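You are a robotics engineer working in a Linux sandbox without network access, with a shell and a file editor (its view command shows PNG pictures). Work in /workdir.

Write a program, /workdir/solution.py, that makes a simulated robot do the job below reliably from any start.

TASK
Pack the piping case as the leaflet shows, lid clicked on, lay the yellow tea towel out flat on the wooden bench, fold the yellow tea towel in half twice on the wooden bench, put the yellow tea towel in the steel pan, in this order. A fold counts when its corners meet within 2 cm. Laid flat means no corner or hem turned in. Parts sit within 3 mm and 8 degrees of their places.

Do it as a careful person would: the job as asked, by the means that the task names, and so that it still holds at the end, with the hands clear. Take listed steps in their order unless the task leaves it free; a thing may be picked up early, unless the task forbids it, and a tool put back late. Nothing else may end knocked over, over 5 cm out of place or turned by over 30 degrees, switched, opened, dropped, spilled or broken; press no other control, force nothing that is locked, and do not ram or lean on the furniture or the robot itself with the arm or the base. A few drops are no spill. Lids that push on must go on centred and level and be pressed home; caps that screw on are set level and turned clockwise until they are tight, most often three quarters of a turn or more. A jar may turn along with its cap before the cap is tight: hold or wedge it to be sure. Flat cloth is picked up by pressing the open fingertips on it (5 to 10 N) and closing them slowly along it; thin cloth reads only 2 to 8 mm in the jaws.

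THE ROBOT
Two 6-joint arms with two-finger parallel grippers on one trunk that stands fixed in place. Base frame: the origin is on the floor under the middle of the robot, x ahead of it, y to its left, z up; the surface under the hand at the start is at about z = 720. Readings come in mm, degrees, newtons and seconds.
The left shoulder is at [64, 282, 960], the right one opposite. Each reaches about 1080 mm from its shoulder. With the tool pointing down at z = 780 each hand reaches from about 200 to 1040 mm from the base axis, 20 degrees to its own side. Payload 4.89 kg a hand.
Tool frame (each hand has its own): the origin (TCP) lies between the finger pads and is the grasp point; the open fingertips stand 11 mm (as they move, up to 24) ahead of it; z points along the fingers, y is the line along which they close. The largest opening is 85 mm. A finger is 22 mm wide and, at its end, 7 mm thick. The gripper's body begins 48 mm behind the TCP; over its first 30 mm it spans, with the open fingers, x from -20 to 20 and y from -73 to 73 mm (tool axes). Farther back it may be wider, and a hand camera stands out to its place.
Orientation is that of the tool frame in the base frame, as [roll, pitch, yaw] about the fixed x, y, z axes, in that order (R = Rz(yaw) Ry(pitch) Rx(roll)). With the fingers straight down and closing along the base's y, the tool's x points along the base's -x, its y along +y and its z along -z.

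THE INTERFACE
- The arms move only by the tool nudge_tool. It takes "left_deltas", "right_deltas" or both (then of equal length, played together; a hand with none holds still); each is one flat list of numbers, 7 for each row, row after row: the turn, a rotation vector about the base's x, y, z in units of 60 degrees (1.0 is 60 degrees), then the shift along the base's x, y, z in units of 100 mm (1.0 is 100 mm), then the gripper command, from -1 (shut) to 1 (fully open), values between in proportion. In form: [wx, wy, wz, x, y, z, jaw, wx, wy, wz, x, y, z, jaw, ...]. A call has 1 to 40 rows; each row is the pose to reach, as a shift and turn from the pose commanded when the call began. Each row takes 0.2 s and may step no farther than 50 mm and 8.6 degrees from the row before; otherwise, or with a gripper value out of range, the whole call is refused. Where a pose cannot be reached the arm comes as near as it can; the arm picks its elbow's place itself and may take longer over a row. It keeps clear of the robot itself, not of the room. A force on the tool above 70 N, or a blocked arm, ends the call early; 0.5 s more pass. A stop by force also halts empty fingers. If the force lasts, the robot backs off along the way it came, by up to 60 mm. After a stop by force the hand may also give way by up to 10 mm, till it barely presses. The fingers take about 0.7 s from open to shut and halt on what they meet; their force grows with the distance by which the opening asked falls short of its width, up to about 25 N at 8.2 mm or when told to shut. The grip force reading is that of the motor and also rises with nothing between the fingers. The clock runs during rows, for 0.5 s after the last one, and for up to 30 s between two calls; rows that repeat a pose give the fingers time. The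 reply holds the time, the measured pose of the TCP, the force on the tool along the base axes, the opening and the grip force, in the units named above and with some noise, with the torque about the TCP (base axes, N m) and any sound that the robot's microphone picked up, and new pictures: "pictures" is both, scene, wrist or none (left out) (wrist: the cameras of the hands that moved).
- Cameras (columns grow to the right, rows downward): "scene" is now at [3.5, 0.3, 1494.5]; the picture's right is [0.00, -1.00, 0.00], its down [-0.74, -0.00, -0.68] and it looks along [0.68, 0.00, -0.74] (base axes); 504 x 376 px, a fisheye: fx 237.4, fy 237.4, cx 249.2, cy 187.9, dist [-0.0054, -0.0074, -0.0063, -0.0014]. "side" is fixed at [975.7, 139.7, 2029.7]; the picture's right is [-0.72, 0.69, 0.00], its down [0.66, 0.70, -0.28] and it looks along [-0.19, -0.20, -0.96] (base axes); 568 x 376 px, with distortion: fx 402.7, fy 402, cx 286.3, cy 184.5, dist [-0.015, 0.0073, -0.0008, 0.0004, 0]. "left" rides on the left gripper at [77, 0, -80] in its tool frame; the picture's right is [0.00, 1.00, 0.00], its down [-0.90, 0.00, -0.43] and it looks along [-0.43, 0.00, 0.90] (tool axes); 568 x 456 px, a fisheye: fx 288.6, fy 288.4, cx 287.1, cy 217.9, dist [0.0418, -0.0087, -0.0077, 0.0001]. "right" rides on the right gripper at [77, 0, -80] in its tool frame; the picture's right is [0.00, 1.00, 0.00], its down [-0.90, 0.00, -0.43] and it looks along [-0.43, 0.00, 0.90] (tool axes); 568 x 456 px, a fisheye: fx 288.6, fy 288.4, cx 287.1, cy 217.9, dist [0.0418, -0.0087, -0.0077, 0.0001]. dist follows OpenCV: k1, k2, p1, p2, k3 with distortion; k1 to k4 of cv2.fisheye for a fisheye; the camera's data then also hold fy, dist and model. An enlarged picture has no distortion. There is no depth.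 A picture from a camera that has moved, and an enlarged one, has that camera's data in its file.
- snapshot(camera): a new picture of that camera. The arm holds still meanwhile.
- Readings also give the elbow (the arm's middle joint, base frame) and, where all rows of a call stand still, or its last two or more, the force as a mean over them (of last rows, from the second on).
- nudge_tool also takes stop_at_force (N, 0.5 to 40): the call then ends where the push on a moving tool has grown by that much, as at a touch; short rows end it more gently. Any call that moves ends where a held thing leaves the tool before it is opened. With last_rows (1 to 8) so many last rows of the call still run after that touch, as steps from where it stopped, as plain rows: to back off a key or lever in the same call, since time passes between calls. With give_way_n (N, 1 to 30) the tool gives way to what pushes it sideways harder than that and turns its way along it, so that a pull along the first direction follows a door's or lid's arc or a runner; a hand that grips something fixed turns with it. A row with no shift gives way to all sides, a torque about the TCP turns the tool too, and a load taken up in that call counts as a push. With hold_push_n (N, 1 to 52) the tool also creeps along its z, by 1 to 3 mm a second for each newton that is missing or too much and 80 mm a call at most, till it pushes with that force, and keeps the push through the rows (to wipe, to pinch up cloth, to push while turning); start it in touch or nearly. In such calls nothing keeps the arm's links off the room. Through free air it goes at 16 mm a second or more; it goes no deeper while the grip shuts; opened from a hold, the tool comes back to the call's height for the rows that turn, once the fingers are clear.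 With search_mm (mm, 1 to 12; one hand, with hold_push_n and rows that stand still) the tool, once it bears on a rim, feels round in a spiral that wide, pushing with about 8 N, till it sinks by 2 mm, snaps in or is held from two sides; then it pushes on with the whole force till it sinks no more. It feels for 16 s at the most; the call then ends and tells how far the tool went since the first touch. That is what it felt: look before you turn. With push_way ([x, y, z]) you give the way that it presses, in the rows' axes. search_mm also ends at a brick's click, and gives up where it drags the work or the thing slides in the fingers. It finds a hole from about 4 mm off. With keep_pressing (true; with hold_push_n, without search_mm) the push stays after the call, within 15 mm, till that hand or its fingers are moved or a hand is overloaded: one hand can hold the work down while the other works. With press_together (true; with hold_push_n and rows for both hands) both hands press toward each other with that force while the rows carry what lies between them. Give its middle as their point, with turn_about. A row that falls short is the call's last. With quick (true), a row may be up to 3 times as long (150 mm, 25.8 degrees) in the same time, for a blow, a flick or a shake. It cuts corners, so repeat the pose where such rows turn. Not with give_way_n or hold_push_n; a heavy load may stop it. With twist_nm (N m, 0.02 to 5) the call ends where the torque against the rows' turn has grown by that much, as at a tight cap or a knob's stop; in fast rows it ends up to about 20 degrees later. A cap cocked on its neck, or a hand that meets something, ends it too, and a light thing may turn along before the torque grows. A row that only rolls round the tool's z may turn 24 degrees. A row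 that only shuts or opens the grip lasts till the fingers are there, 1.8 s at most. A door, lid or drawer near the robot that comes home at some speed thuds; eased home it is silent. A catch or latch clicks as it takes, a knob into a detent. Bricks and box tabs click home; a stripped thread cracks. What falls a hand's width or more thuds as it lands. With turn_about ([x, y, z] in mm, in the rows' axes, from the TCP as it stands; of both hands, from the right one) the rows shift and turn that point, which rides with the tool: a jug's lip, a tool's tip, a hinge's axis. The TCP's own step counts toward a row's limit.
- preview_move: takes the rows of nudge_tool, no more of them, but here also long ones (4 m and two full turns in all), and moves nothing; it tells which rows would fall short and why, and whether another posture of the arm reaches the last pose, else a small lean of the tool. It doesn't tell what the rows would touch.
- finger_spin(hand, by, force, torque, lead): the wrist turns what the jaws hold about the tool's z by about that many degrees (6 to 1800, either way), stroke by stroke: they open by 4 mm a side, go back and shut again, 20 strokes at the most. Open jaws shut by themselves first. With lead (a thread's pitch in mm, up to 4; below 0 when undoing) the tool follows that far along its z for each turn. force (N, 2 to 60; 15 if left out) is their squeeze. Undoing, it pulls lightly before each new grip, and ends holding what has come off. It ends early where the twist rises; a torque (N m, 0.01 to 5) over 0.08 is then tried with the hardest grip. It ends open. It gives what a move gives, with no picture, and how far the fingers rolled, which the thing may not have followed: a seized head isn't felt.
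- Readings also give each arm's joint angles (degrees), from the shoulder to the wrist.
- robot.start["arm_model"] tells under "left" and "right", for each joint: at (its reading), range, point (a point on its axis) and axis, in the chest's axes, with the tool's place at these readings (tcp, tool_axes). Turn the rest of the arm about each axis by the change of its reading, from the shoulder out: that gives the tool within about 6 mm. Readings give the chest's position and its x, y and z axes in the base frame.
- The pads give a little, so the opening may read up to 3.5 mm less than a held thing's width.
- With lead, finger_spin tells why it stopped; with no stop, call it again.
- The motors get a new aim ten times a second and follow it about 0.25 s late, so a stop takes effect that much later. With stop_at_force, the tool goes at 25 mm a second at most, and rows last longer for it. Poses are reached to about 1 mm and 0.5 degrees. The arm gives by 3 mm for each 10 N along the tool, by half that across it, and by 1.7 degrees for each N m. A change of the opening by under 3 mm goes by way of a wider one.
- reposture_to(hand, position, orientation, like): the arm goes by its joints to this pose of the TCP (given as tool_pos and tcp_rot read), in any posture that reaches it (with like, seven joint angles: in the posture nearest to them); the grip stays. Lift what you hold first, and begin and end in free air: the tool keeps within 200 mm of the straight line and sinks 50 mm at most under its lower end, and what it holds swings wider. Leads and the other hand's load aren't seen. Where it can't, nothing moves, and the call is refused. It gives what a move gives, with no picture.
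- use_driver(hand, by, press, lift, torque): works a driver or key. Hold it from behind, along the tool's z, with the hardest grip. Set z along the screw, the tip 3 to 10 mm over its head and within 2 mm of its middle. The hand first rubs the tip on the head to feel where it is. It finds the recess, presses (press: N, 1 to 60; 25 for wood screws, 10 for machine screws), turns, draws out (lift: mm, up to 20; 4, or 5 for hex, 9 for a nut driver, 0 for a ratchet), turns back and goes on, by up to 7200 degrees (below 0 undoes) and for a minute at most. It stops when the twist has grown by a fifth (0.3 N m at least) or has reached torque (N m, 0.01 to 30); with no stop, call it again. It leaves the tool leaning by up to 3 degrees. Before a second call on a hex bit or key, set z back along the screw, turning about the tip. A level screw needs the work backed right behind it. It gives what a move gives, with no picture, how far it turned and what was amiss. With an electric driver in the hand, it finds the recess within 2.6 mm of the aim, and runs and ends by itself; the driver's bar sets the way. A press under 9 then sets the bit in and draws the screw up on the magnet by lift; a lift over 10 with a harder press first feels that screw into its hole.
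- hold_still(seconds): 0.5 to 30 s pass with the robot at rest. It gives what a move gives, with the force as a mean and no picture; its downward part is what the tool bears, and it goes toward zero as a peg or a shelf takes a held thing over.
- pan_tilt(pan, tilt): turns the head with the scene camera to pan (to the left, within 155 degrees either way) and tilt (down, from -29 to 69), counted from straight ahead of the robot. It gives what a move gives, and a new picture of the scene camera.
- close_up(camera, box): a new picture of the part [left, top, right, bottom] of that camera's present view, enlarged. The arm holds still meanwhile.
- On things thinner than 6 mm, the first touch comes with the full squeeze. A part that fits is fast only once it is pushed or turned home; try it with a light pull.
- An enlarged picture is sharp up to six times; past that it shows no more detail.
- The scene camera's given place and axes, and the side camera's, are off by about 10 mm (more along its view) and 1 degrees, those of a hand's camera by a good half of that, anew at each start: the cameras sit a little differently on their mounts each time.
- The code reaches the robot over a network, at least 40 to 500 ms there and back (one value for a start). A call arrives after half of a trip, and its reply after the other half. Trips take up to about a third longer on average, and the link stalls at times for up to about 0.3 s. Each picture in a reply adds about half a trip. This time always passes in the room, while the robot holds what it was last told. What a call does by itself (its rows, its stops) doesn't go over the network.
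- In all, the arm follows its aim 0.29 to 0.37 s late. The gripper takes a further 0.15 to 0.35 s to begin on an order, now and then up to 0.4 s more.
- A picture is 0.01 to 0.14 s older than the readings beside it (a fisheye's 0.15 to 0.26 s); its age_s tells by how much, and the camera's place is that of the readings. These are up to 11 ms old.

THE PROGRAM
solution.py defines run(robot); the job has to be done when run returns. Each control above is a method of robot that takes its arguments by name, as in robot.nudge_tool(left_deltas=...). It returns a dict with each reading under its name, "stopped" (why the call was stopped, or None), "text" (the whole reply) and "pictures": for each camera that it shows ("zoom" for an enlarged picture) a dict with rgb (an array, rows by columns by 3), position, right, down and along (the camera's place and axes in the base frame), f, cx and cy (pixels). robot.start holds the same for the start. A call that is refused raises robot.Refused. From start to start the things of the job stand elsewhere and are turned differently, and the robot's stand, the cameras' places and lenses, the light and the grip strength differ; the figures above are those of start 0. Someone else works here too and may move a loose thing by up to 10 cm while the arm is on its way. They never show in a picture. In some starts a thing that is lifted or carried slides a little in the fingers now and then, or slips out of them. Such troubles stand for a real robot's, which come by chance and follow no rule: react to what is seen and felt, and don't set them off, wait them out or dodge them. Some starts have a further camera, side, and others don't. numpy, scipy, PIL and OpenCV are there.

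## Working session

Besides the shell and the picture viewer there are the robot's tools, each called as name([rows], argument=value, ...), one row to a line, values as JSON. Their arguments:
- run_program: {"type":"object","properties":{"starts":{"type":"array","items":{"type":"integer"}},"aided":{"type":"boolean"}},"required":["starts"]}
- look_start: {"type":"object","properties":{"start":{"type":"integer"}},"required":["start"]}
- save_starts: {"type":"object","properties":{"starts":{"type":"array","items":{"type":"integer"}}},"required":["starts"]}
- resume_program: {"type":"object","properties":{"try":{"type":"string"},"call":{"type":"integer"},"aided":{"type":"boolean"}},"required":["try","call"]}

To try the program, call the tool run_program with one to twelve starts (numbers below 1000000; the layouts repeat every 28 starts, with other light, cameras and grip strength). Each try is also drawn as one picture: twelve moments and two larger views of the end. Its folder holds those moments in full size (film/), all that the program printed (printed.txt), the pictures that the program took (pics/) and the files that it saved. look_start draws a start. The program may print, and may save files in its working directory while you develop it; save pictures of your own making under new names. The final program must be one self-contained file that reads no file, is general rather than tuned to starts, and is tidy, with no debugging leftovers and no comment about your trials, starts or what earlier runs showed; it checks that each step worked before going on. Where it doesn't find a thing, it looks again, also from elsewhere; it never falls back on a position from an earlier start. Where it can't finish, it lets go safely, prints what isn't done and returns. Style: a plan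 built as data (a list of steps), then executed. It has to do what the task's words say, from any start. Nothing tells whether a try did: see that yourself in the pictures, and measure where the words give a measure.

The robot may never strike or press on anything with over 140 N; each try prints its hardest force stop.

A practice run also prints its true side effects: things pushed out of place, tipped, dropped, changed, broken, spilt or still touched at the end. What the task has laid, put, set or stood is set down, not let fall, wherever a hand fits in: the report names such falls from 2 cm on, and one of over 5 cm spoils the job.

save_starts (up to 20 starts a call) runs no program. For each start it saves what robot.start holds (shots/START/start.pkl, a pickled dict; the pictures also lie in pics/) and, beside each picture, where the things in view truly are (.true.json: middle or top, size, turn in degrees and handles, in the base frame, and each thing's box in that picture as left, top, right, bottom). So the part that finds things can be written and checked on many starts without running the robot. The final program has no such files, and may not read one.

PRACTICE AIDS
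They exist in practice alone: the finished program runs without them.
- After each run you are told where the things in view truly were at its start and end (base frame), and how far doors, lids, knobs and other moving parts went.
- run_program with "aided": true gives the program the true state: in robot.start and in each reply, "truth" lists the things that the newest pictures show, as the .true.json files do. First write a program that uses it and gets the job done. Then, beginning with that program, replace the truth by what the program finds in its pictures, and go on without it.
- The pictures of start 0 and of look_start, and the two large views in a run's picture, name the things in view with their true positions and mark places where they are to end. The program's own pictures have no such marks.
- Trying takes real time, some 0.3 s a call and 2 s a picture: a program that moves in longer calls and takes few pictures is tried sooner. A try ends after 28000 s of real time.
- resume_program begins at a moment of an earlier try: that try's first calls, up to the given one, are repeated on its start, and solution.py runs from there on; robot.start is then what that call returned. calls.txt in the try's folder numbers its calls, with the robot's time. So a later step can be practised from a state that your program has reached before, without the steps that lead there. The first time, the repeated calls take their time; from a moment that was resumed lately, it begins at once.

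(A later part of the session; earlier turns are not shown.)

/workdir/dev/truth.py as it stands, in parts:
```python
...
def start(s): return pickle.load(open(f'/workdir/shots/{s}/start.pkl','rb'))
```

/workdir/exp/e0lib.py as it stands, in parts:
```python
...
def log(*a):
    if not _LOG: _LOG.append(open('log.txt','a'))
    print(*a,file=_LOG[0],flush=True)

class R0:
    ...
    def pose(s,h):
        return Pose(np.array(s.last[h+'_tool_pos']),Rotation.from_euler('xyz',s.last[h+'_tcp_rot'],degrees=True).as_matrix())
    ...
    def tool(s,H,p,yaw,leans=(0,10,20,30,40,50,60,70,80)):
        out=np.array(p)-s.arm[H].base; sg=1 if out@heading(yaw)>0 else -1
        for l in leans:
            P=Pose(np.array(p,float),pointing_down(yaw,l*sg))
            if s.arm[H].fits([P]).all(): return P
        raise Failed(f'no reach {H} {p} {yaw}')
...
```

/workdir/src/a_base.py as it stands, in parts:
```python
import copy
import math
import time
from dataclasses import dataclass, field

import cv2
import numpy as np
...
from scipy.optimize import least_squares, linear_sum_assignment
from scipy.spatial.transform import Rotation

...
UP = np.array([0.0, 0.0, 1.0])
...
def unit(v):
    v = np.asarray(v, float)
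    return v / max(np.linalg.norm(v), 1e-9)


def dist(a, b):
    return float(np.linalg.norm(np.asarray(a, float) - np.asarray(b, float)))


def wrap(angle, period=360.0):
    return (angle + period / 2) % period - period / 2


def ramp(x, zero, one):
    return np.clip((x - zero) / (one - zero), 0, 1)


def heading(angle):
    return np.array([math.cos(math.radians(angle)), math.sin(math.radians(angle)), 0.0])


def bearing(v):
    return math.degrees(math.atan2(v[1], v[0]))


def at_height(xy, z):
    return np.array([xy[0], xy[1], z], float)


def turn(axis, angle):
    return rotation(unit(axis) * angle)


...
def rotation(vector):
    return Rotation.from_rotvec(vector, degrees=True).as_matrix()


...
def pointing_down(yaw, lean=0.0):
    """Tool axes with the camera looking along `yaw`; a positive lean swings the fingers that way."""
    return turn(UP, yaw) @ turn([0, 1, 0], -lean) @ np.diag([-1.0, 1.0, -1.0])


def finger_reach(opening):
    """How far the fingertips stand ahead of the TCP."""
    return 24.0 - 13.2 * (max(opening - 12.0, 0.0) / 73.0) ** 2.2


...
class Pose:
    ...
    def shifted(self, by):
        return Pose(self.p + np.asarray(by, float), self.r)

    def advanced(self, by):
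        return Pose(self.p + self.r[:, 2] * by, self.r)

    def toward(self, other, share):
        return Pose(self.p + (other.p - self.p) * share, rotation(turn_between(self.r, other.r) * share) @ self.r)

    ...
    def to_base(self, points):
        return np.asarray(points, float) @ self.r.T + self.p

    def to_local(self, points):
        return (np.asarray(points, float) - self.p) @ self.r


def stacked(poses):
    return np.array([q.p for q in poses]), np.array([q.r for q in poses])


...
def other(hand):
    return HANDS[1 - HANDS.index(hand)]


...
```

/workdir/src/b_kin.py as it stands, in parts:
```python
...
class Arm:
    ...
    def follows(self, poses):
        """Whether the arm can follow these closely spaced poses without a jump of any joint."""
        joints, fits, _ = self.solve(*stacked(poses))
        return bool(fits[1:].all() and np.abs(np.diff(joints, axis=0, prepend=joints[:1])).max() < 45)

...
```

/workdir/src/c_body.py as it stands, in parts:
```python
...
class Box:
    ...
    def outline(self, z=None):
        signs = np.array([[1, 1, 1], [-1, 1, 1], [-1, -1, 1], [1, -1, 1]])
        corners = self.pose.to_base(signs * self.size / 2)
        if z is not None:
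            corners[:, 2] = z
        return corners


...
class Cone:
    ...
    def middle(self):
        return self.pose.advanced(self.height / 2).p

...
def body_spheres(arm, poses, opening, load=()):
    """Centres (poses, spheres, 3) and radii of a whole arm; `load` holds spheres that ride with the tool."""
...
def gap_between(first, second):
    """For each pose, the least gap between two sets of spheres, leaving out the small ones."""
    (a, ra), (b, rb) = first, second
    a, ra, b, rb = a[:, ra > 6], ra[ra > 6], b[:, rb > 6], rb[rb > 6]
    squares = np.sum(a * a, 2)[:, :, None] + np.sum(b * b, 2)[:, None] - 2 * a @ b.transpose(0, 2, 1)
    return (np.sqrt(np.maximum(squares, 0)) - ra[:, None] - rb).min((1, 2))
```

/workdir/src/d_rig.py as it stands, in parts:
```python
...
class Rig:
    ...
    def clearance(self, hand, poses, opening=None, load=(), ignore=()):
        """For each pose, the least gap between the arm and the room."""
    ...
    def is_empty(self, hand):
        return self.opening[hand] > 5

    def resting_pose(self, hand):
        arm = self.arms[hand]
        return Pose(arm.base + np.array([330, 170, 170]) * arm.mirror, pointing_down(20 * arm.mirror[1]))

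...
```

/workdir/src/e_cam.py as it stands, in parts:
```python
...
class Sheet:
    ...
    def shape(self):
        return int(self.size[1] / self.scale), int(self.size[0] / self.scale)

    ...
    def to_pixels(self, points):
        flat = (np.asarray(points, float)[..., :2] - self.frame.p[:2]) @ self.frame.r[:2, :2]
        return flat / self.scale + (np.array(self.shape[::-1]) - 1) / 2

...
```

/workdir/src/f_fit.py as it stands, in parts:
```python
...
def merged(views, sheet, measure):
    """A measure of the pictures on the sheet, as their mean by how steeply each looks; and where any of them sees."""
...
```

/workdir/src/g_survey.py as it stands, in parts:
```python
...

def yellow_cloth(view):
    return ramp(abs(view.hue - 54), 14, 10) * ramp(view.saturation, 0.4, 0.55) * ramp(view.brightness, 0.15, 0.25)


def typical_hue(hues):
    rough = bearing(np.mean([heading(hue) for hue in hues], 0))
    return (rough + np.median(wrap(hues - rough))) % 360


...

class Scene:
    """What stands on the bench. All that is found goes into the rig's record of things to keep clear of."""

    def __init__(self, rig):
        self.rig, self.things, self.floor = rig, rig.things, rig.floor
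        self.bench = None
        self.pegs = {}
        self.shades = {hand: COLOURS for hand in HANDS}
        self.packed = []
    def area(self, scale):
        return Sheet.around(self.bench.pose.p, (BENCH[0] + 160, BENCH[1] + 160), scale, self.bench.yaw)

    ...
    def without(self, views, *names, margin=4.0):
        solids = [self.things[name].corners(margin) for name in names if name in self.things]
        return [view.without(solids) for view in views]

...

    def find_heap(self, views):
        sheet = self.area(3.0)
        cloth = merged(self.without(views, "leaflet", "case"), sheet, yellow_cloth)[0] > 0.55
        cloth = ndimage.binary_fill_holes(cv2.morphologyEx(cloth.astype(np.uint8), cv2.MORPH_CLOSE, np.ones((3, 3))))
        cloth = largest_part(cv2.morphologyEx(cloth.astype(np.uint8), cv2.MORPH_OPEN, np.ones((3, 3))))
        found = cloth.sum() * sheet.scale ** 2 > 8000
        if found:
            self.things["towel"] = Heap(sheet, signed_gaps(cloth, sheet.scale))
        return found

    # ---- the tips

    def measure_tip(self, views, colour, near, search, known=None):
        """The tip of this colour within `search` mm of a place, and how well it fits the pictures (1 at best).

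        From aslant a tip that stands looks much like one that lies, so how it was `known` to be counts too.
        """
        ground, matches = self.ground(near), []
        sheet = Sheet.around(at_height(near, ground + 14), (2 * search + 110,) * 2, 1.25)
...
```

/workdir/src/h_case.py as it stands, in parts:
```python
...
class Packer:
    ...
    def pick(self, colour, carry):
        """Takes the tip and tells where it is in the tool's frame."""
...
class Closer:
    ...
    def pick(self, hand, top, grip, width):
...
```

```bash
cd /workdir && cat > src/i_plan.py <<'EOF'
# ---------------------------------------------------------------- planning how the hands lead the cloth

HOVER = 85.0
LEANS = np.arange(-40.0, 41.0, 10.0)
TILTS = rotation([np.zeros(3)] + [heading(360 * k / count) * tilt for tilt, count in ((12, 8), (24, 12), (36, 12), (48, 12), (60, 12))
                                  for k in range(count)])


@dataclass
class Aim:
    """Where a hand's fingertips are to be. The ridge of cloth between them runs along `yaw`, out to the cloth's edge."""

    point: np.ndarray
    yaw: float
    opening: float = 0.0
    pinching: bool = False

    def tools(self, flip):
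        """The tool poses that will do, as arrays, and a cost for each; `flip` tells on which side the camera is."""
        upright = pointing_down(self.yaw + flip)
        r = (rotation(LEANS[:, None] * upright[:, 1]) if self.pinching else TILTS) @ upright
        tilt = np.degrees(np.arccos(np.clip(-r[:, 2, 2], -1, 1)))
        lowest = r[:, :, 0] * np.clip(-4 * r[:, 2:, 0], -1, 1) * 8 * [1, 1, 0] * self.pinching
        lift = 11 * abs(r[:, 2, 0]) + (self.opening / 2 + 7) * abs(r[:, 2, 1])
        p = self.point - lowest + UP * lift[:, None] - r[:, :, 2] * finger_reach(self.opening)
        return p, r, tilt * (0.5 + tilt / 40 if self.opening else 0.12)


@dataclass
class Hang:
    """How cloth hangs from the hands. For each hand: how far to the left of the middle it is, and which way its
    ridge points, both as seen along the way in which the cloth is laid."""

    holds: dict
    drop: float

    def station(self, frame, opening=0.0):
        ahead = bearing(frame.r[:, 0])
        return {hand: Aim(frame.to_base([0, left, 0]), ahead + ridge, opening) for hand, (left, ridge) in self.holds.items()}

    def spanning(self, span):
        return Hang({hand: (np.sign(left) * span / 2, ridge) for hand, (left, ridge) in self.holds.items()}, self.drop)

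    @property
    def span(self):
        return sum(abs(left) for left, _ in self.holds.values())


@dataclass
class Lay:
    """A way to lay hanging cloth down: its lower end comes to rest at the frame's origin, and the hands go along x.

    The cloth comes down `run_in` mm short of the origin, which may be beyond the bench's edge.
    """

    frame: Pose
    run_in: float
    over_edge: bool = False
    height: float = 7.0

    def course(self, hang, opening):
        drop, low = hang.drop, self.height
        end = drop - low * (0.35 + 0.65 * low / drop)
        if self.over_edge:
            path = [(0, 0.55 * drop), (0, 0.12 * drop), (self.run_in + 0.45 * drop, 0.09 * drop)]
        else:
            path = [(0.04 * drop, 0.95 * drop), (0.4 * drop, 0.57 * drop), (min(0.78 * drop, drop - low), 0.22 * drop)]
        path = [(x - self.run_in, max(z, low)) for x, z in [(0, drop + 25)] + path] + [(end - 0.06 * drop, low + 0.04 * drop)]
        stations = [hang.station(self.frame.shifted(self.frame.r @ [x, 0, z])) for x, z in path]
        return stations + [hang.station(self.frame.shifted(self.frame.r @ [end, 0, low]), opening)]


def lift_course(start, hang, middle, goal):
    """From the aims at the start, by way of a point over the cloth's middle, to the frame in which it hangs."""
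    hands = sorted(start, key=lambda hand: hang.holds[hand][0])
    across = start[hands[-1]].point - start[hands[0]].point
    first = bearing(across) - 90 if len(hands) == 2 else start[hands[0]].yaw - hang.holds[hands[0]][1]
    swing, span = wrap(bearing(goal.r[:, 0]) - first), min(np.linalg.norm(across[:2]), hang.span)
    lowest = min(aim.point[2] for aim in start.values())
    stations = [{hand: Aim(at_height(aim.point, max(aim.point[2], lowest + 50)), aim.yaw) for hand, aim in start.items()}]
    count = int(max(abs(swing) / 28, dist(middle, goal.p) / 170)) + 1
    for share in np.linspace(0, 1, count + 1):
        holds = {hand: (left, ridge + (1 - share) * wrap(start[hand].yaw - first - ridge))
                 for hand, (left, ridge) in hang.spanning(span + share * (hang.span - span)).holds.items()}
        stations.append(Hang(holds, hang.drop).station(Pose(middle + (goal.p - middle) * share, turn(UP, first + swing * share))))
    return stations


@dataclass
class Scheme:
    """One way to do a step: the hands' stations, and alternative stations of which one has to be possible after it."""

    cost: float
    stations: list
    sequels: list = field(default_factory=list)
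    hang: Hang = None
    lay: Lay = None
    flips: dict = None
    tracks: dict = None


class Planner:
    """Chooses how the hands tilt along a course, so that both reach it and keep clear of all things and of each other."""

    IGNORED = ("bench", "towel")

    def __init__(self, rig):
        self.rig = rig

    def reachable(self, hand, aim, flip):
        """Of an aim's tool poses, or of one fixed pose: those in reach, their costs and their joint angles."""
        arm, fixed = self.rig.arms[hand], isinstance(aim, Pose)
        p, r, costs = (*stacked([aim]), np.zeros(1)) if fixed else aim.tools(flip)
        joints, fits, _ = arm.solve(p, r)
        if not fixed and aim.pinching:
            fits &= arm.solve(p + UP * HOVER, r)[1]
        spare = np.minimum(joints - arm.low, arm.high - joints)
        costs = costs + np.maximum([0, 0, 10, 0, 10, 45] - spare, 0) @ [0, 0, 1.5, 0, 0.5, 0.12]
        fits |= fixed
        return p[fits], r[fits], costs[fits], joints[fits]

    def estimate(self, stations, flips):
        """A cost by reach alone; a hand without a given flip takes the better one."""
        total = 0.0
        for hand in HANDS:
            aims = [station[hand] for station in stations if hand in station]
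            costs = []
            for flip in [flips[hand]] if hand in flips else (0, 180):
                costs.append(0.0)
                for aim in aims:
                    costs[-1] += self.reachable(hand, aim, flip)[2].min(initial=np.inf) if np.isfinite(costs[-1]) else 0
            total += min(costs)
            if not np.isfinite(total):
                break
        return total

    def choices(self, hand, station, flip):
        rig = self.rig
        aim = station.get(hand) or (rig.resting_pose(hand) if rig.is_empty(hand) else rig.pose(hand))
        p, r, costs, joints = self.reachable(hand, aim, flip)
        poses = [Pose(*pose) for pose in zip(p, r)]
        if poses and isinstance(aim, Aim):
            gaps = rig.clearance(hand, poses, aim.opening, ignore=self.IGNORED)
            costs = costs + np.where(gaps > 4, 1.5 * np.maximum(16 - gaps, 0), np.inf)
        keep = [k for k in np.argsort(costs)[:24] if np.isfinite(costs[k])]
        poses = [poses[k] for k in keep]
        return keep and (poses, costs[keep], joints[keep], body_spheres(rig.arms[hand], poses, getattr(aim, "opening", 0.0)))

    @staticmethod
    def gap_costs(first, second):
        (a, ra), (b, rb) = [(centres[:, radii > 15].astype(np.float32), radii[radii > 15]) for centres, radii in (first, second)]
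        apart = cdist(a.reshape(-1, 3), b.reshape(-1, 3)).reshape(len(a), len(ra), len(b), len(rb))
        gaps = ((apart - rb).min(3) - ra[:, None]).min(1)
        return np.where(gaps > 22, 0.5 * np.maximum(55 - gaps, 0), np.inf)

    def solve(self, stations, flips):
        """The least cost of these stations, and each hand's poses at them."""
        layers, links, total = [], [], None
        for station in stations:
            both = [self.choices(hand, station, flips.get(hand, 0)) for hand in HANDS]
            if not all(both):
                return np.inf, None
            costs = both[0][1][:, None] + both[1][1] + self.gap_costs(both[0][3], both[1][3])
            if layers:
                steps = []
                for (before, _, old, _), (after, _, new, _) in zip(layers[-1], both):
                    tilting = cdist(stacked(before)[1][:, :, 2], stacked(after)[1][:, :, 2])
                    steps.append(np.where(abs(old[:, None, 5] - new[:, 5]) < 130, 14 * tilting + 30 * tilting ** 2, np.inf))
                halfway = total[:, :, None] + steps[1]
                whole = halfway.min(1)[:, None] + steps[0][:, :, None]
                links.append((whole.argmin(0), halfway.argmin(1)))
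                costs += whole.min(0)
            layers.append(both)
            total = costs
            if not np.isfinite(total.min()):
                return np.inf, None
        picks = [np.unravel_index(np.argmin(total), total.shape)]
        for left, right in links[::-1]:
            picks.insert(0, (left[picks[0]], right[left[picks[0]], picks[0][1]]))
        return total.min(), {hand: [layer[k][0][pick[k]] for layer, pick in zip(layers, picks)]
                             for k, hand in enumerate(HANDS) if hand in stations[0]}

    def is_clear(self, tracks):
        """Whether the hands can also pass between their stations."""
        rig = self.rig
        paths = {hand: [a.toward(b, share) for a, b in zip(track, track[1:]) for share in np.linspace(0, 1, 6)[1:]] or track
                 for hand, track in tracks.items()}
        idle = {hand: [rig.resting_pose(hand)] for hand in HANDS if hand not in paths and rig.is_empty(hand)}
        gaps = gap_between(*(body_spheres(rig.arms[hand], {**paths, **idle}.get(hand, [rig.pose(hand)]), 0.0) for hand in HANDS))
        return gaps.min() > 8 and all(rig.arms[hand].follows(path) and rig.clearance(hand, path, 0.0, ignore=self.IGNORED).min() > 1
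                                      for hand, path in paths.items())

    def best_way(self, stations, flips):
        """The least cost over the flips that are still free, with these flips and the hands' poses."""
        ways = []
        for combination in itertools.product(*[[flips[hand]] if hand in flips else (0, 180) for hand in stations[0]]):
            chosen = dict(zip(stations[0], combination))
            if np.isfinite(self.estimate(stations, chosen)):
                ways.append((*self.solve(stations, chosen), chosen))
        for cost, tracks, chosen in sorted(ways, key=lambda way: way[0]):
            if tracks and self.is_clear(tracks):
                return cost, tracks, chosen
        return np.inf, None, None

    def choose(self, schemes, flips, wanted=3, most=24):
        """The best of these schemes that the arms can follow; `flips` are those of the hands that hold on."""
        ranked = []
        for scheme in schemes:
            cost = scheme.cost + self.estimate(scheme.stations[::-3] + scheme.stations[:1], flips)
            if np.isfinite(cost) and scheme.sequels:
                cost += min(extra + self.estimate([sequel], {}) for extra, sequel in scheme.sequels)
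            if np.isfinite(cost):
                ranked.append((cost, scheme))
        found = []
        for _, scheme in sorted(ranked, key=lambda entry: entry[0])[:most]:
            after = min([extra + self.best_way([sequel], {})[0] for extra, sequel in scheme.sequels], default=0.0)
            cost, tracks, chosen = self.best_way(scheme.stations, flips) if np.isfinite(after) else (np.inf, None, None)
            if tracks:
                found.append(replace(scheme, cost=scheme.cost + cost + after, tracks=tracks, flips=chosen))
            if len(found) == wanted:
                break
        log('  plan',len(schemes),len(ranked),[round(s.cost) for s in found])
        return min(found, key=lambda scheme: scheme.cost, default=None)
EOF
python - <<'EOF'
import re
p='/workdir/src/a_base.py'; s=open(p).read()
s=s.replace("import copy\nimport math\nimport time\nfrom dataclasses import dataclass, field\n","import copy\nimport itertools\nimport math\nimport time\nfrom dataclasses import dataclass, field, replace\n")
s=s.replace("from scipy.spatial.transform","from scipy.spatial.distance import cdist\nfrom scipy.spatial.transform")
open(p,'w').write(s)
EOF
grep -n "HOVER" src/h_case.py | head -3; cat dev/t_sur.py | head -40
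```

```text
39:    GRIP_OPENING, RELEASE_OPENING, HOVER = 37.0, 32.0, 48.0
52:        fits &= arm.fits([tool.shifted(UP * (self.HOVER + 6)) for tool in tools])
56:                           for lift in (0, 12, 28, self.HOVER)], 0)
exec(open('/workdir/dev/lib.py').read())
np.set_printoptions(suppress=True,linewidth=200,precision=1)
def err(box,t,period=180,off=0):
    c=t.get('centre',t.get('top')); return f"{box.pose.p[0]-c[0]:.0f},{box.pose.p[1]-c[1]:.0f},{wrap(box.yaw-t['yaw']-off,period):.1f}"
if sys.argv[1]=='bench':
  for s in range(28):
    rig=mkrig(f'x_start{s}'); sc=Scene(rig); st=start(s); t=time.time()
    V=[rig.view_of(c,st['pictures'][c]) for c in('scene','left','right')]
    ok=sc.find_bench(V); print(s,ok and err(sc.bench,truth(s)['wooden bench'],180,90),ok and round(sc.bench.yaw),end=' | ')
  print(time.time()-t)
else:
  for s in map(int,sys.argv[1:]):
    r=f'010_start{s}'; S=shots(r); rig=mkrig(r); sc=Scene(rig); st=start(s); T=truth(s); T.update(S[-1]['truth']); t=time.time()
    sc.find_bench([rig.view_of(c,st['pictures'][c]) for c in('scene','left','right')])
    V=[mkview(rig,d) for d in S if d['tag'].startswith('survey')]
    sc.refine_bench(V); o=[s,'bench',err(sc.bench,T['wooden bench'],180,90)]
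    o+=['case',sc.find_case(V) and err(sc.things['case'],T['piping case'],360),sc.find_pan(V)]
    o+=['leaf',sc.find_leaflet(V)]; L=T.get('piping case leaflet')
    if L: b=sc.things["leaflet's back"]; o+=[np.round(b.pose.to_base([35-96.5,0,0])[:2]-L['centre'][:2]),round(wrap(b.yaw-L['yaw']-90,180),1)]
    C=[mkview(rig,d) for d in S if d['tag'].startswith('case') and d['cam']!='zoom']; hands=tuple(h for h in HANDS if any(v.camera==h for v in C))
    f=sc.fit_case(C+[v for v in V if v.sees(sc.case.p[None])[0]],hands); sc.set_case(f.values[:3])
    for k,h in enumerate(hands): rig.mounts[h]=f.values[3+6*k:9+6*k]
    o+=[err(sc.things['case'],T['piping case'],360),round(f.agreement,2)]; sc.name_pegs(C); o+=[list(sc.pegs)==['teal','blue','purple','pink','brown','red','orange','yellow','green']]
    V=[mkview(rig,d) for d in S if d['tag'].startswith('survey')]
    o+=['pan',sc.find_pan(V) and err(sc.things['pan'],T['towel pan']),'lid',sc.find_lid(V) and err(sc.things['lid'],T['case lid']),'board',sc.find_board(V) and err(sc.things['board'],T['black pastry board']),sc.find_heap(V)]
    t1=time.time(); o+=['missing',sc.find_tips(V)]
    for c in COLOURS:
        if c in sc.things and dist(sc.things[c].middle,T[c+' piping tip']['centre'])>3: tp=sc.things[c]; tt=T[c+' piping tip']; o+=[f"{c[:3]} {dist(tp.middle,tt['centre']):.1f}"+('' if abs(math.degrees(math.acos(tp.axis[2]))-tt['tilt'])<20 else ' TILT')]
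    o+=[f'{t1-t:.0f}s {time.time()-t1:.0f}s close']
    for d in S:
        if d['tag'] in COLOURS and d['cam']!='zoom':
            tt=T[d['tag']+' piping tip']; tp,q=sc.measure_tip([mkview(rig,d)],d['tag'],np.array(tt['centre'])+[7,-5,0],25.,sc.things.get(d['tag']))
            if not tp or dist(tp.middle,tt['centre'])>1.6 or q<.6: o+=[f"{d['tag'][:3]} {dist(tp.middle,tt['centre']):.1f}/{q:.2f}"+(f" tilt{math.degrees(math.acos(tp.axis[2])):.0f}" if tt['tilt']>9 or tp.axis[2]<.9 else '') if tp else d['tag']+' NONE']
    print(*o)
```

```bash
cd /workdir && cat > src/i_plan.py <<'EOF'
# ---------------------------------------------------------------- planning how the hands lead the cloth

HOVER = 85.0
RELEASE_OPENING = 40.0
LEANS = np.arange(-40.0, 41.0, 10.0)
TILTS = rotation([np.zeros(3)] + [heading(360 * k / count) * tilt for tilt, count in ((12, 8), (24, 12), (36, 12), (48, 12), (60, 12))
                                  for k in range(count)])


def level_frame(point, yaw):
    return Pose(np.array(point, float), np.column_stack([heading(yaw), heading(yaw + 90), UP]))


@dataclass
class Aim:
    """Where a hand's fingertips are to be. The ridge of cloth between them runs along `yaw`, out to the cloth's edge."""

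    point: np.ndarray
    yaw: float
    opening: float = 0.0
    pinching: bool = False

    @staticmethod
    def of(tool, flip):
        """The aim that a shut hand meets in this pose."""
        upright = Rotation.align_vectors([-UP], [tool.r[:, 2]])[0].as_matrix() @ tool.r
        return Aim(tool.advanced(finger_reach(0)).p, bearing(-upright[:, 0]) - flip)

    def tools(self, flip):
        """The tool poses that will do, as arrays, and a cost for each; `flip` tells on which side the camera is."""
        upright = level_frame(self.point, self.yaw + flip).r * [-1, 1, -1]
        r = (rotation(LEANS[:, None] * upright[:, 1]) if self.pinching else TILTS) @ upright
        tilt = np.degrees(np.arccos(np.clip(-r[:, 2, 2], -1, 1)))
        first_touch = r[:, :, 0] * np.clip(-4 * r[:, 2:, 0], -1, 1) * [8, 8, 0] * self.pinching
        lift = 11 * abs(r[:, 2, 0]) + (self.opening / 2 + 7) * abs(r[:, 2, 1])
        p = self.point - first_touch + UP * lift[:, None] - r[:, :, 2] * finger_reach(self.opening)
        return p, r, tilt * (0.5 + tilt / 40 if self.opening else 0.12)


@dataclass
class Hang:
    """How cloth hangs from the hands. For each hand: how far to the left of the middle it is, and which way its
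    ridge points, both as seen along the way in which the cloth is laid. Slack is taken up before it is laid."""

    holds: dict
    drop: float
    slack: float = 0.0

    @staticmethod
    def pairs(span, ridge, drop, slack=0.0):
        """The two ways in which the hands can share a pair of holds."""
        return [Hang({"left": (side * span / 2, side * ridge), "right": (-side * span / 2, -side * ridge)}, drop, slack)
                for side in (1, -1)]

    @property
    def span(self):
        return sum(abs(left) for left, _ in self.holds.values())

    def spanning(self, span, slack=0.0):
        return Hang({hand: (np.sign(left) * span / 2, ridge) for hand, (left, ridge) in self.holds.items()}, self.drop, slack)

    def station(self, frame, opening=0.0, pinching=False):
        ahead = bearing(frame.r[:, 0])
        return {hand: Aim(frame.to_base([0, left, 0]), ahead + ridge, opening, pinching) for hand, (left, ridge) in self.holds.items()}

    def lifting(self, start, middle, goal):
        """Stations from the aims at the start, by way of a point over the cloth's middle, to the frame in which it hangs."""
        hands = sorted(start, key=lambda hand: self.holds[hand][0])
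        across = start[hands[-1]].point - start[hands[0]].point
        first = bearing(across) - 90 if len(hands) == 2 else start[hands[0]].yaw - self.holds[hands[0]][1]
        swing, spans = wrap(bearing(goal.r[:, 0]) - first), (min(np.linalg.norm(across), self.span - self.slack), self.span - self.slack)
        clear = min(min(aim.point[2] for aim in start.values()) + 50, middle[2])
        stations = [{hand: Aim(at_height(aim.point, max(aim.point[2], clear)), aim.yaw) for hand, aim in start.items()}]
        for share in np.linspace(0, 1, int(max(abs(swing) / 28, dist(middle, goal.p) / 170)) + 2):
            holds = {hand: (left, ridge + (1 - share) * wrap(start[hand].yaw - first - ridge))
                     for hand, (left, ridge) in self.spanning(np.interp(share, (0, 1), spans)).holds.items()}
            stations.append(Hang(holds, self.drop).station(level_frame(middle + (goal.p - middle) * share, first + swing * share)))
        return stations


@dataclass
class Lay:
    """A way to lay hanging cloth down: its lower end comes to rest at the frame's origin, and the hands go along x.

    The cloth comes down `run_in` mm short of the origin, which may be beyond the bench's edge. The hands end at `height`.
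    """

    frame: Pose
    cost: float
    run_in: float
    height: float
    over_edge: bool = False

    def at(self, ahead, left=0.0, up=0.0, turned=0.0):
        return level_frame(self.frame.to_base([ahead, left, up]), bearing(self.frame.r[:, 0]) + turned)

    def path(self, drop):
        low = self.height
        end = drop - low * (0.35 + 0.65 * low / drop)
        if self.over_edge:
            down = [(0, 0.55 * drop), (0, 0.12 * drop), (self.run_in + 0.45 * drop, 0.09 * drop)]
        else:
            down = [(0.04 * drop, 0.95 * drop), (0.4 * drop, 0.57 * drop), (min(0.78 * drop, drop - low), 0.22 * drop)]
        down = [(ahead - self.run_in, max(up, low)) for ahead, up in [(0, drop + 25)] + down]
        return [self.at(ahead, 0, up) for ahead, up in down + [(end - 0.06 * drop, low + 0.04 * drop), (end, low)]]

    def stations(self, hang):
        path = self.path(hang.drop)
        return [hang.station(frame) for frame in path[:-1]] + [hang.station(path[-1], RELEASE_OPENING * (self.height < 40))]


@dataclass
class Scheme:
    """One way to take the cloth up and lay it down again. Of the `sequels`, which are stations, one has to be possible after it."""

    cost: float
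    pinches: dict
    hang: Hang
    lay: Lay
    sequels: list
    flips: dict = None
    lifting: dict = None
    laying: dict = None


class Planner:
    """Chooses how the hands tilt along their stations, so that both reach them and keep clear of all things and of each other."""

    IGNORED = ("bench", "towel")

    def __init__(self, rig):
        self.rig = rig

    def reachable(self, hand, aim, flip):
        """Of an aim's tool poses, or of one fixed pose: those in reach, their costs and their joint angles."""
        arm, fixed = self.rig.arms[hand], isinstance(aim, Pose)
        p, r, costs = (*stacked([aim]), np.zeros(1)) if fixed else aim.tools(flip)
        joints, fits, _ = arm.solve(p, r)
        if not fixed and aim.pinching:
            fits &= arm.solve(p + UP * HOVER, r)[1]
        spare = np.minimum(joints - arm.low, arm.high - joints)
        costs = costs + np.maximum([0, 0, 10, 0, 10, 45] - spare, 0) @ [0, 0, 1.5, 0, 0.5, 0.12]
        fits |= fixed
        return p[fits], r[fits], costs[fits], joints[fits]

    def estimate(self, stations):
        """A cost by reach alone, with each camera on the side of its own arm."""
        total = 0.0
        for hand, aim in (item for station in stations for item in station.items()):
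            flip = 180 * (heading(aim.yaw) @ (aim.point - self.rig.arms[hand].base) < 0)
            total += self.reachable(hand, aim, flip)[2].min(initial=np.inf) if np.isfinite(total) else 0
        return total

    def choices(self, hand, station, flip):
        """The tool poses, costs, joint angles and spheres among which a hand can choose at a station."""
        rig = self.rig
        aim = station.get(hand) or (rig.resting_pose(hand) if rig.is_empty(hand) else rig.pose(hand))
        p, r, costs, joints = self.reachable(hand, aim, flip)
        poses = [Pose(*pose) for pose in zip(p, r)]
        if poses and isinstance(aim, Aim):
            gaps = rig.clearance(hand, poses, aim.opening, ignore=self.IGNORED)
            costs = costs + np.where(gaps > 4, 1.5 * np.maximum(16 - gaps, 0), np.inf)
        keep = [k for k in np.argsort(costs)[:26] if np.isfinite(costs[k])]
        poses = [poses[k] for k in keep]
        return keep and (poses, costs[keep], joints[keep], body_spheres(rig.arms[hand], poses, getattr(aim, "opening", 0.0)))

    @staticmethod
    def gap_costs(first, second):
        (a, ra), (b, rb) = [(centres[:, radii > 15], radii[radii > 15]) for centres, radii in (first, second)]
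        apart = cdist(a.reshape(-1, 3), b.reshape(-1, 3)).reshape(len(a), len(ra), len(b), len(rb))
        gaps = ((apart - rb).min(3) - ra[:, None]).min(1)
        return np.where(gaps > 22, 0.5 * np.maximum(55 - gaps, 0), np.inf)

    def solve(self, layers):
        """The least cost of a way through the stations' choices, and each hand's poses on it."""
        links, total = [], None
        for before, layer in zip([None] + layers, layers):
            costs = layer[0][1][:, None] + layer[1][1] + self.gap_costs(layer[0][3], layer[1][3])
            if before:
                steps = []
                for (old, _, old_joints, _), (new, _, new_joints, _) in zip(before, layer):
                    tilting = cdist(stacked(old)[1][:, :, 2], stacked(new)[1][:, :, 2])
                    rolls = abs(old_joints[:, None, 5] - new_joints[:, 5]) < 130
                    steps.append(np.where(rolls, 14 * tilting + 30 * tilting ** 2, np.inf))
                halfway = total[:, :, None] + steps[1]
                whole = halfway.min(1)[:, None] + steps[0][:, :, None]
                links.append((whole.argmin(0), halfway.argmin(1)))
                costs += whole.min(0)
            total = costs
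            if not np.isfinite(total.min()):
                return np.inf, None
        picks = [np.unravel_index(np.argmin(total), total.shape)]
        for left, right in links[::-1]:
            picks.insert(0, (left[picks[0]], right[left[picks[0]], picks[0][1]]))
        return total.min(), {hand: [layer[k][0][pick[k]] for layer, pick in zip(layers, picks)] for k, hand in enumerate(HANDS)}

    def is_clear(self, tracks, hands):
        """Whether these hands can also pass between their stations."""
        rig = self.rig
        paths = {hand: [a.toward(b, share) for a, b in zip(track, track[1:]) for share in np.linspace(0, 1, 6)[1:]]
                 for hand, track in tracks.items()}
        if not paths["left"]:
            return True
        return gap_between(*(body_spheres(rig.arms[hand], paths[hand], 0.0) for hand in HANDS)).min() > 8 and all(
            rig.arms[hand].follows(paths[hand]) and rig.clearance(hand, paths[hand], 0.0, ignore=self.IGNORED).min() > 1 for hand in hands)

    def best_way(self, stations, flips):
        """The least cost over the flips that are still free, with the hands' poses and their flips."""
        options = {hand: [] for hand in HANDS}
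        for hand in HANDS:
            for flip in [flips.get(hand, 0)] if hand in flips or hand not in stations[0] else (0, 180):
                choices = list(itertools.takewhile(bool, (self.choices(hand, station, flip) for station in stations)))
                options[hand] += [(flip, choices)] * (len(choices) == len(stations))
        ways = [(*self.solve(list(zip(left[1], right[1]))), dict(left=left[0], right=right[0]))
                for left, right in itertools.product(*options.values())]
        for cost, tracks, chosen in sorted(ways, key=lambda way: way[0]):
            if tracks and self.is_clear(tracks, stations[0]):
                return cost, {hand: tracks[hand] for hand in stations[0]}, {hand: chosen[hand] for hand in stations[0]}
        return np.inf, None, None

    def work_out(self, scheme, middle, holding):
        """The scheme with its tracks; `holding` has the flip of each hand that holds the cloth already."""
        poses = {hand: self.rig.pose(hand) for hand in holding}
        start = {**{hand: Aim.of(poses[hand], flip) for hand, flip in holding.items()}, **scheme.pinches}
        after = min([self.best_way([sequel], {})[0] for sequel in scheme.sequels], default=0.0)
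        laying = scheme.lay.stations(scheme.hang)
        lifting = [{**poses, **scheme.pinches}] + scheme.hang.lifting(start, middle, scheme.lay.path(scheme.hang.drop)[0])
        cost, tracks, flips = self.best_way(lifting + laying, holding) if np.isfinite(after) else (np.inf, None, None)
        return tracks and replace(scheme, cost=scheme.cost + scheme.lay.cost + cost + after, flips=flips,
                                  lifting={hand: track[:len(lifting)] for hand, track in tracks.items()},
                                  laying={hand: track[len(lifting):] for hand, track in tracks.items()})

    def rank(self, schemes):
        """Those of the schemes that may be in reach, the most promising first."""
        costs = []
        for scheme in schemes:
            stations = scheme.lay.stations(scheme.hang)
            costs.append(scheme.cost + scheme.lay.cost + self.estimate([scheme.pinches, stations[-1], stations[0], stations[2]]))
            if np.isfinite(costs[-1]):
                costs[-1] += min([self.estimate([sequel]) for sequel in scheme.sequels], default=0.0)
        return [schemes[k] for k in np.argsort(costs) if np.isfinite(costs[k])]

    def choose(self, schemes, middle, holding):
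        """The best of these schemes that the arms can follow; None if there is none."""
        ranked = self.rank(schemes)
        tried = ranked[:12] + ranked[12::max(len(ranked) // 25, 1)]
        found = list(itertools.islice(filter(None, (self.work_out(scheme, middle, holding) for scheme in tried)), 4))
        log('  plan',len(schemes),len(ranked),[round(s.cost) for s in found])
        return min(found, key=lambda scheme: scheme.cost, default=None)
EOF
cat > src/f_cloth.py <<'EOF'
# ---------------------------------------------------------------- the outline of cloth

def yellow_cloth(view):
    return ramp(abs(view.hue - 54), 14, 10) * ramp(view.saturation, 0.4, 0.55) * ramp(view.brightness, 0.15, 0.25)


def largest_part(mask):
    count, labels, stats, _ = cv2.connectedComponentsWithStats(mask.astype(np.uint8))
    return labels == 1 + np.argmax(stats[1:, cv2.CC_STAT_AREA]) if count > 1 else np.zeros(mask.shape, bool)


def fitted_line(points):
    """A point on the line that fits these points best, and its direction from the first toward the last."""
    vx, vy, x, y = cv2.fitLine(points[:, :2].astype(np.float32), cv2.DIST_HUBER, 1.0, 0.01, 0.001)[:, 0]
    way = np.array([vx, vy, 0.0])
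    return np.array([x, y, points[0, 2]]), way * (1 if way @ (points[-1] - points[0]) >= 0 else -1)


def crossing(first, second):
    (a, u), (b, v) = first, second
    return a + u * np.cross(b - a, v)[2] / (np.cross(u, v)[2] or 1e-9)


class Region:
    """A part of the bench's level: each pixel of the sheet holds its signed distance from the part's outline."""

    def __init__(self, sheet, mask):
        mask = mask.astype(np.uint8)
        self.sheet = sheet
        self.gaps = (cv2.distanceTransform(1 - mask, cv2.DIST_L2, 5) - cv2.distanceTransform(mask, cv2.DIST_L2, 5)) * sheet.scale

    def plan_distance(self, points):
        pixels = self.sheet.to_pixels(points)
        inside = np.clip(np.round(pixels), 0, np.array(self.gaps.shape[::-1]) - 1).astype(int)
        return self.gaps[inside[..., 1], inside[..., 0]] + np.linalg.norm(pixels - inside, axis=-1) * self.sheet.scale


@dataclass
class Corner:
    """A point that sticks out of an outline toward `yaw`; its flaw is under 1 for a right angle with straight sides."""

    point: np.ndarray
    yaw: float
    flaw: float


class Cloth(Region):
    """Cloth on the bench. Its outline runs counterclockwise in even steps; it is `sure` where it is seen from both sides."""

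    STEP = 2.0

    def __init__(self, sheet, mask, seen):
        super().__init__(sheet, mask)
        contour = max(cv2.findContours(mask.astype(np.uint8), cv2.RETR_EXTERNAL, cv2.CHAIN_APPROX_NONE)[0], key=len)[:, 0]
        points = ndimage.gaussian_filter1d(sheet.to_base(contour), 1.0, axis=0, mode="wrap")
        points = points[::1 if np.cross(points, np.roll(points, -1, 0))[:, 2].sum() > 0 else -1]
        marks = np.cumsum(np.linalg.norm(points - np.roll(points, 1, 0), axis=1))
        points = np.column_stack([np.interp(np.arange(0, marks[-1], self.STEP), marks, axis, period=marks[-1]) for axis in points.T])
        outward = np.cross(np.roll(points, -2, 0) - np.roll(points, 2, 0), UP)
        self.outline = points + outward / np.maximum(np.linalg.norm(outward, axis=1, keepdims=True), 1e-9) * sheet.scale / 2
        self.sure = Region(sheet, ~np.pad(seen[1:-1, 1:-1], 1)).plan_distance(self.outline) > 3 * sheet.scale
        self.area = mask.sum() * sheet.scale ** 2
        self.middle = sheet.to_base(np.argwhere(mask).mean(0)[::-1])

    @staticmethod
    def find(views, sheet):
        values, seen = merged(views, sheet, yellow_cloth)
        mask = ndimage.binary_fill_holes(cv2.morphologyEx((values > 0.5).astype(np.uint8), cv2.MORPH_CLOSE, np.ones((3, 3))))
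        mask = largest_part(cv2.morphologyEx(mask.astype(np.uint8), cv2.MORPH_OPEN, np.ones((3, 3))))
        return Cloth(sheet, mask, seen) if mask.sum() * sheet.scale ** 2 > 2000 else None

    def distance(self, points):
        aside, above = self.plan_distance(points), points[..., 2] - self.sheet.frame.p[2]
        return np.maximum(np.maximum(aside, 0.9 * aside + 0.4 * (above - 10)), above - 70)

    def corners(self):
        back, ahead = self.outline - np.roll(self.outline, 14, 0), np.roll(self.outline, -14, 0) - self.outline
        turning = np.degrees(np.arctan2(np.cross(back, ahead)[:, 2], np.sum(back * ahead, 1)))
        found = []
        for k in np.flatnonzero((turning > 40) & (turning == ndimage.maximum_filter1d(turning, 29, mode="wrap"))):
            near = (k + np.arange(-25, 26)) % len(self.outline)
            sides = self.outline[near[:22]], self.outline[near[-22:]]
            lines = [fitted_line(side) for side in sides]
            angle = wrap(bearing(lines[1][1]) - bearing(lines[0][1]))
            bent = max(np.abs(np.cross(way, side - point)[:, 2]).max() for side, (point, way) in zip(sides, lines))
            blunt = np.linalg.norm(self.outline[near] - crossing(*lines), axis=1).min()
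            flaw = np.linalg.norm([(angle - 90) / 16, bent / 4, blunt / 8])
            if self.sure[near[15:-15]].all():
                found.append(Corner(crossing(*lines) if flaw < 1 else self.outline[k], bearing(lines[0][1] - lines[1][1]), flaw))
        return found

    def quadrangle(self):
        """The corners, counterclockwise, of the four straight sides that fit the outline best."""
        corners = np.array([at_height(xy, self.middle[2]) for xy in cv2.boxPoints(cv2.minAreaRect(self.outline[:, :2].astype(np.float32)))])
        corners = corners[np.argsort([bearing(corner - corners.mean(0)) for corner in corners])]
        lines = []
        for a, b in zip(corners, np.roll(corners, -1, 0)):
            along, inward = level_frame(a, bearing(b - a)).to_local(self.outline)[:, :2].T
            side = (abs(along / dist(a, b) - 0.5) < 0.42) & (inward < 35)
            lines.append(fitted_line(self.outline[side][np.argsort(along[side])]) if side.sum() > 5 else (a, unit(b - a)))
        return np.array([crossing(lines[k - 1], lines[k]) for k in range(4)])

    def shift_to(self, newer, around, radius):
        """How far the outline round a point has moved in a newer sight of it; None if it is no longer like itself."""
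        points = newer.outline[newer.sure & (np.linalg.norm(newer.outline - around, axis=1) < radius)][::2]
        if len(points) < 12:
            return None
        shifts = np.dstack([*np.meshgrid(*[np.arange(-36.0, 37.0, 2.0)] * 2), np.zeros((37, 37))]).reshape(-1, 3)
        misses = np.minimum(np.abs(self.plan_distance(points - shifts[:, None])), 12).mean(1)
        best = np.argmin(misses + 0.04 * np.linalg.norm(shifts, axis=1))
        log('  shift',shifts[best],round(misses[best],1),len(points))
        return shifts[best] if misses[best] < 6 else None
EOF
python - <<'EOF'
import re
p='/workdir/src/g_survey.py'; s=open(p).read()
a=s.index("def yellow_cloth"); b=s.index("def typical_hue"); s=s[:a]+s[b:]
a=s.index("@dataclass\nclass Heap"); b=s.index("class Scene"); s=s[:a]+s[b:]
a=s.index("    def find_heap"); b=s.index("    # ---- the tips")
s=s[:a]+'''    def find_towel(self, views):
        sheet = self.area(2.0)
        sheet.frame.p[2] = self.floor + 2
        cloth = Cloth.find(self.without(views, "leaflet", "case", "lid"), sheet)
        if cloth:
            self.things["towel"] = cloth
        return cloth

'''+s[b:]
s=s.replace("find_heap","find_towel")
open(p,'w').write(s)
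p='/workdir/src/i_plan.py'; s=open(p).read()
a=s.index("def level_frame"); b=s.index("@dataclass\nclass Aim"); lf=s[a:b]; s=s[:a]+s[b:]; open(p,'w').write(s)
p='/workdir/src/a_base.py'; s=open(p).read()
s=s.replace("def stacked(poses):",lf+"def stacked(poses):"); open(p,'w').write(s)
EOF
mv src/f_cloth.py src/f_outline.py; sed -i 's/find_heap/find_towel/' dev/t_sur.py; ls src; grep -n "Heap\|signed_gaps" src/*.py
```

```text
a_base.py
b_kin.py
c_body.py
d_rig.py
e_cam.py
f_fit.py
f_outline.py
g_survey.py
h_case.py
i_plan.py
```

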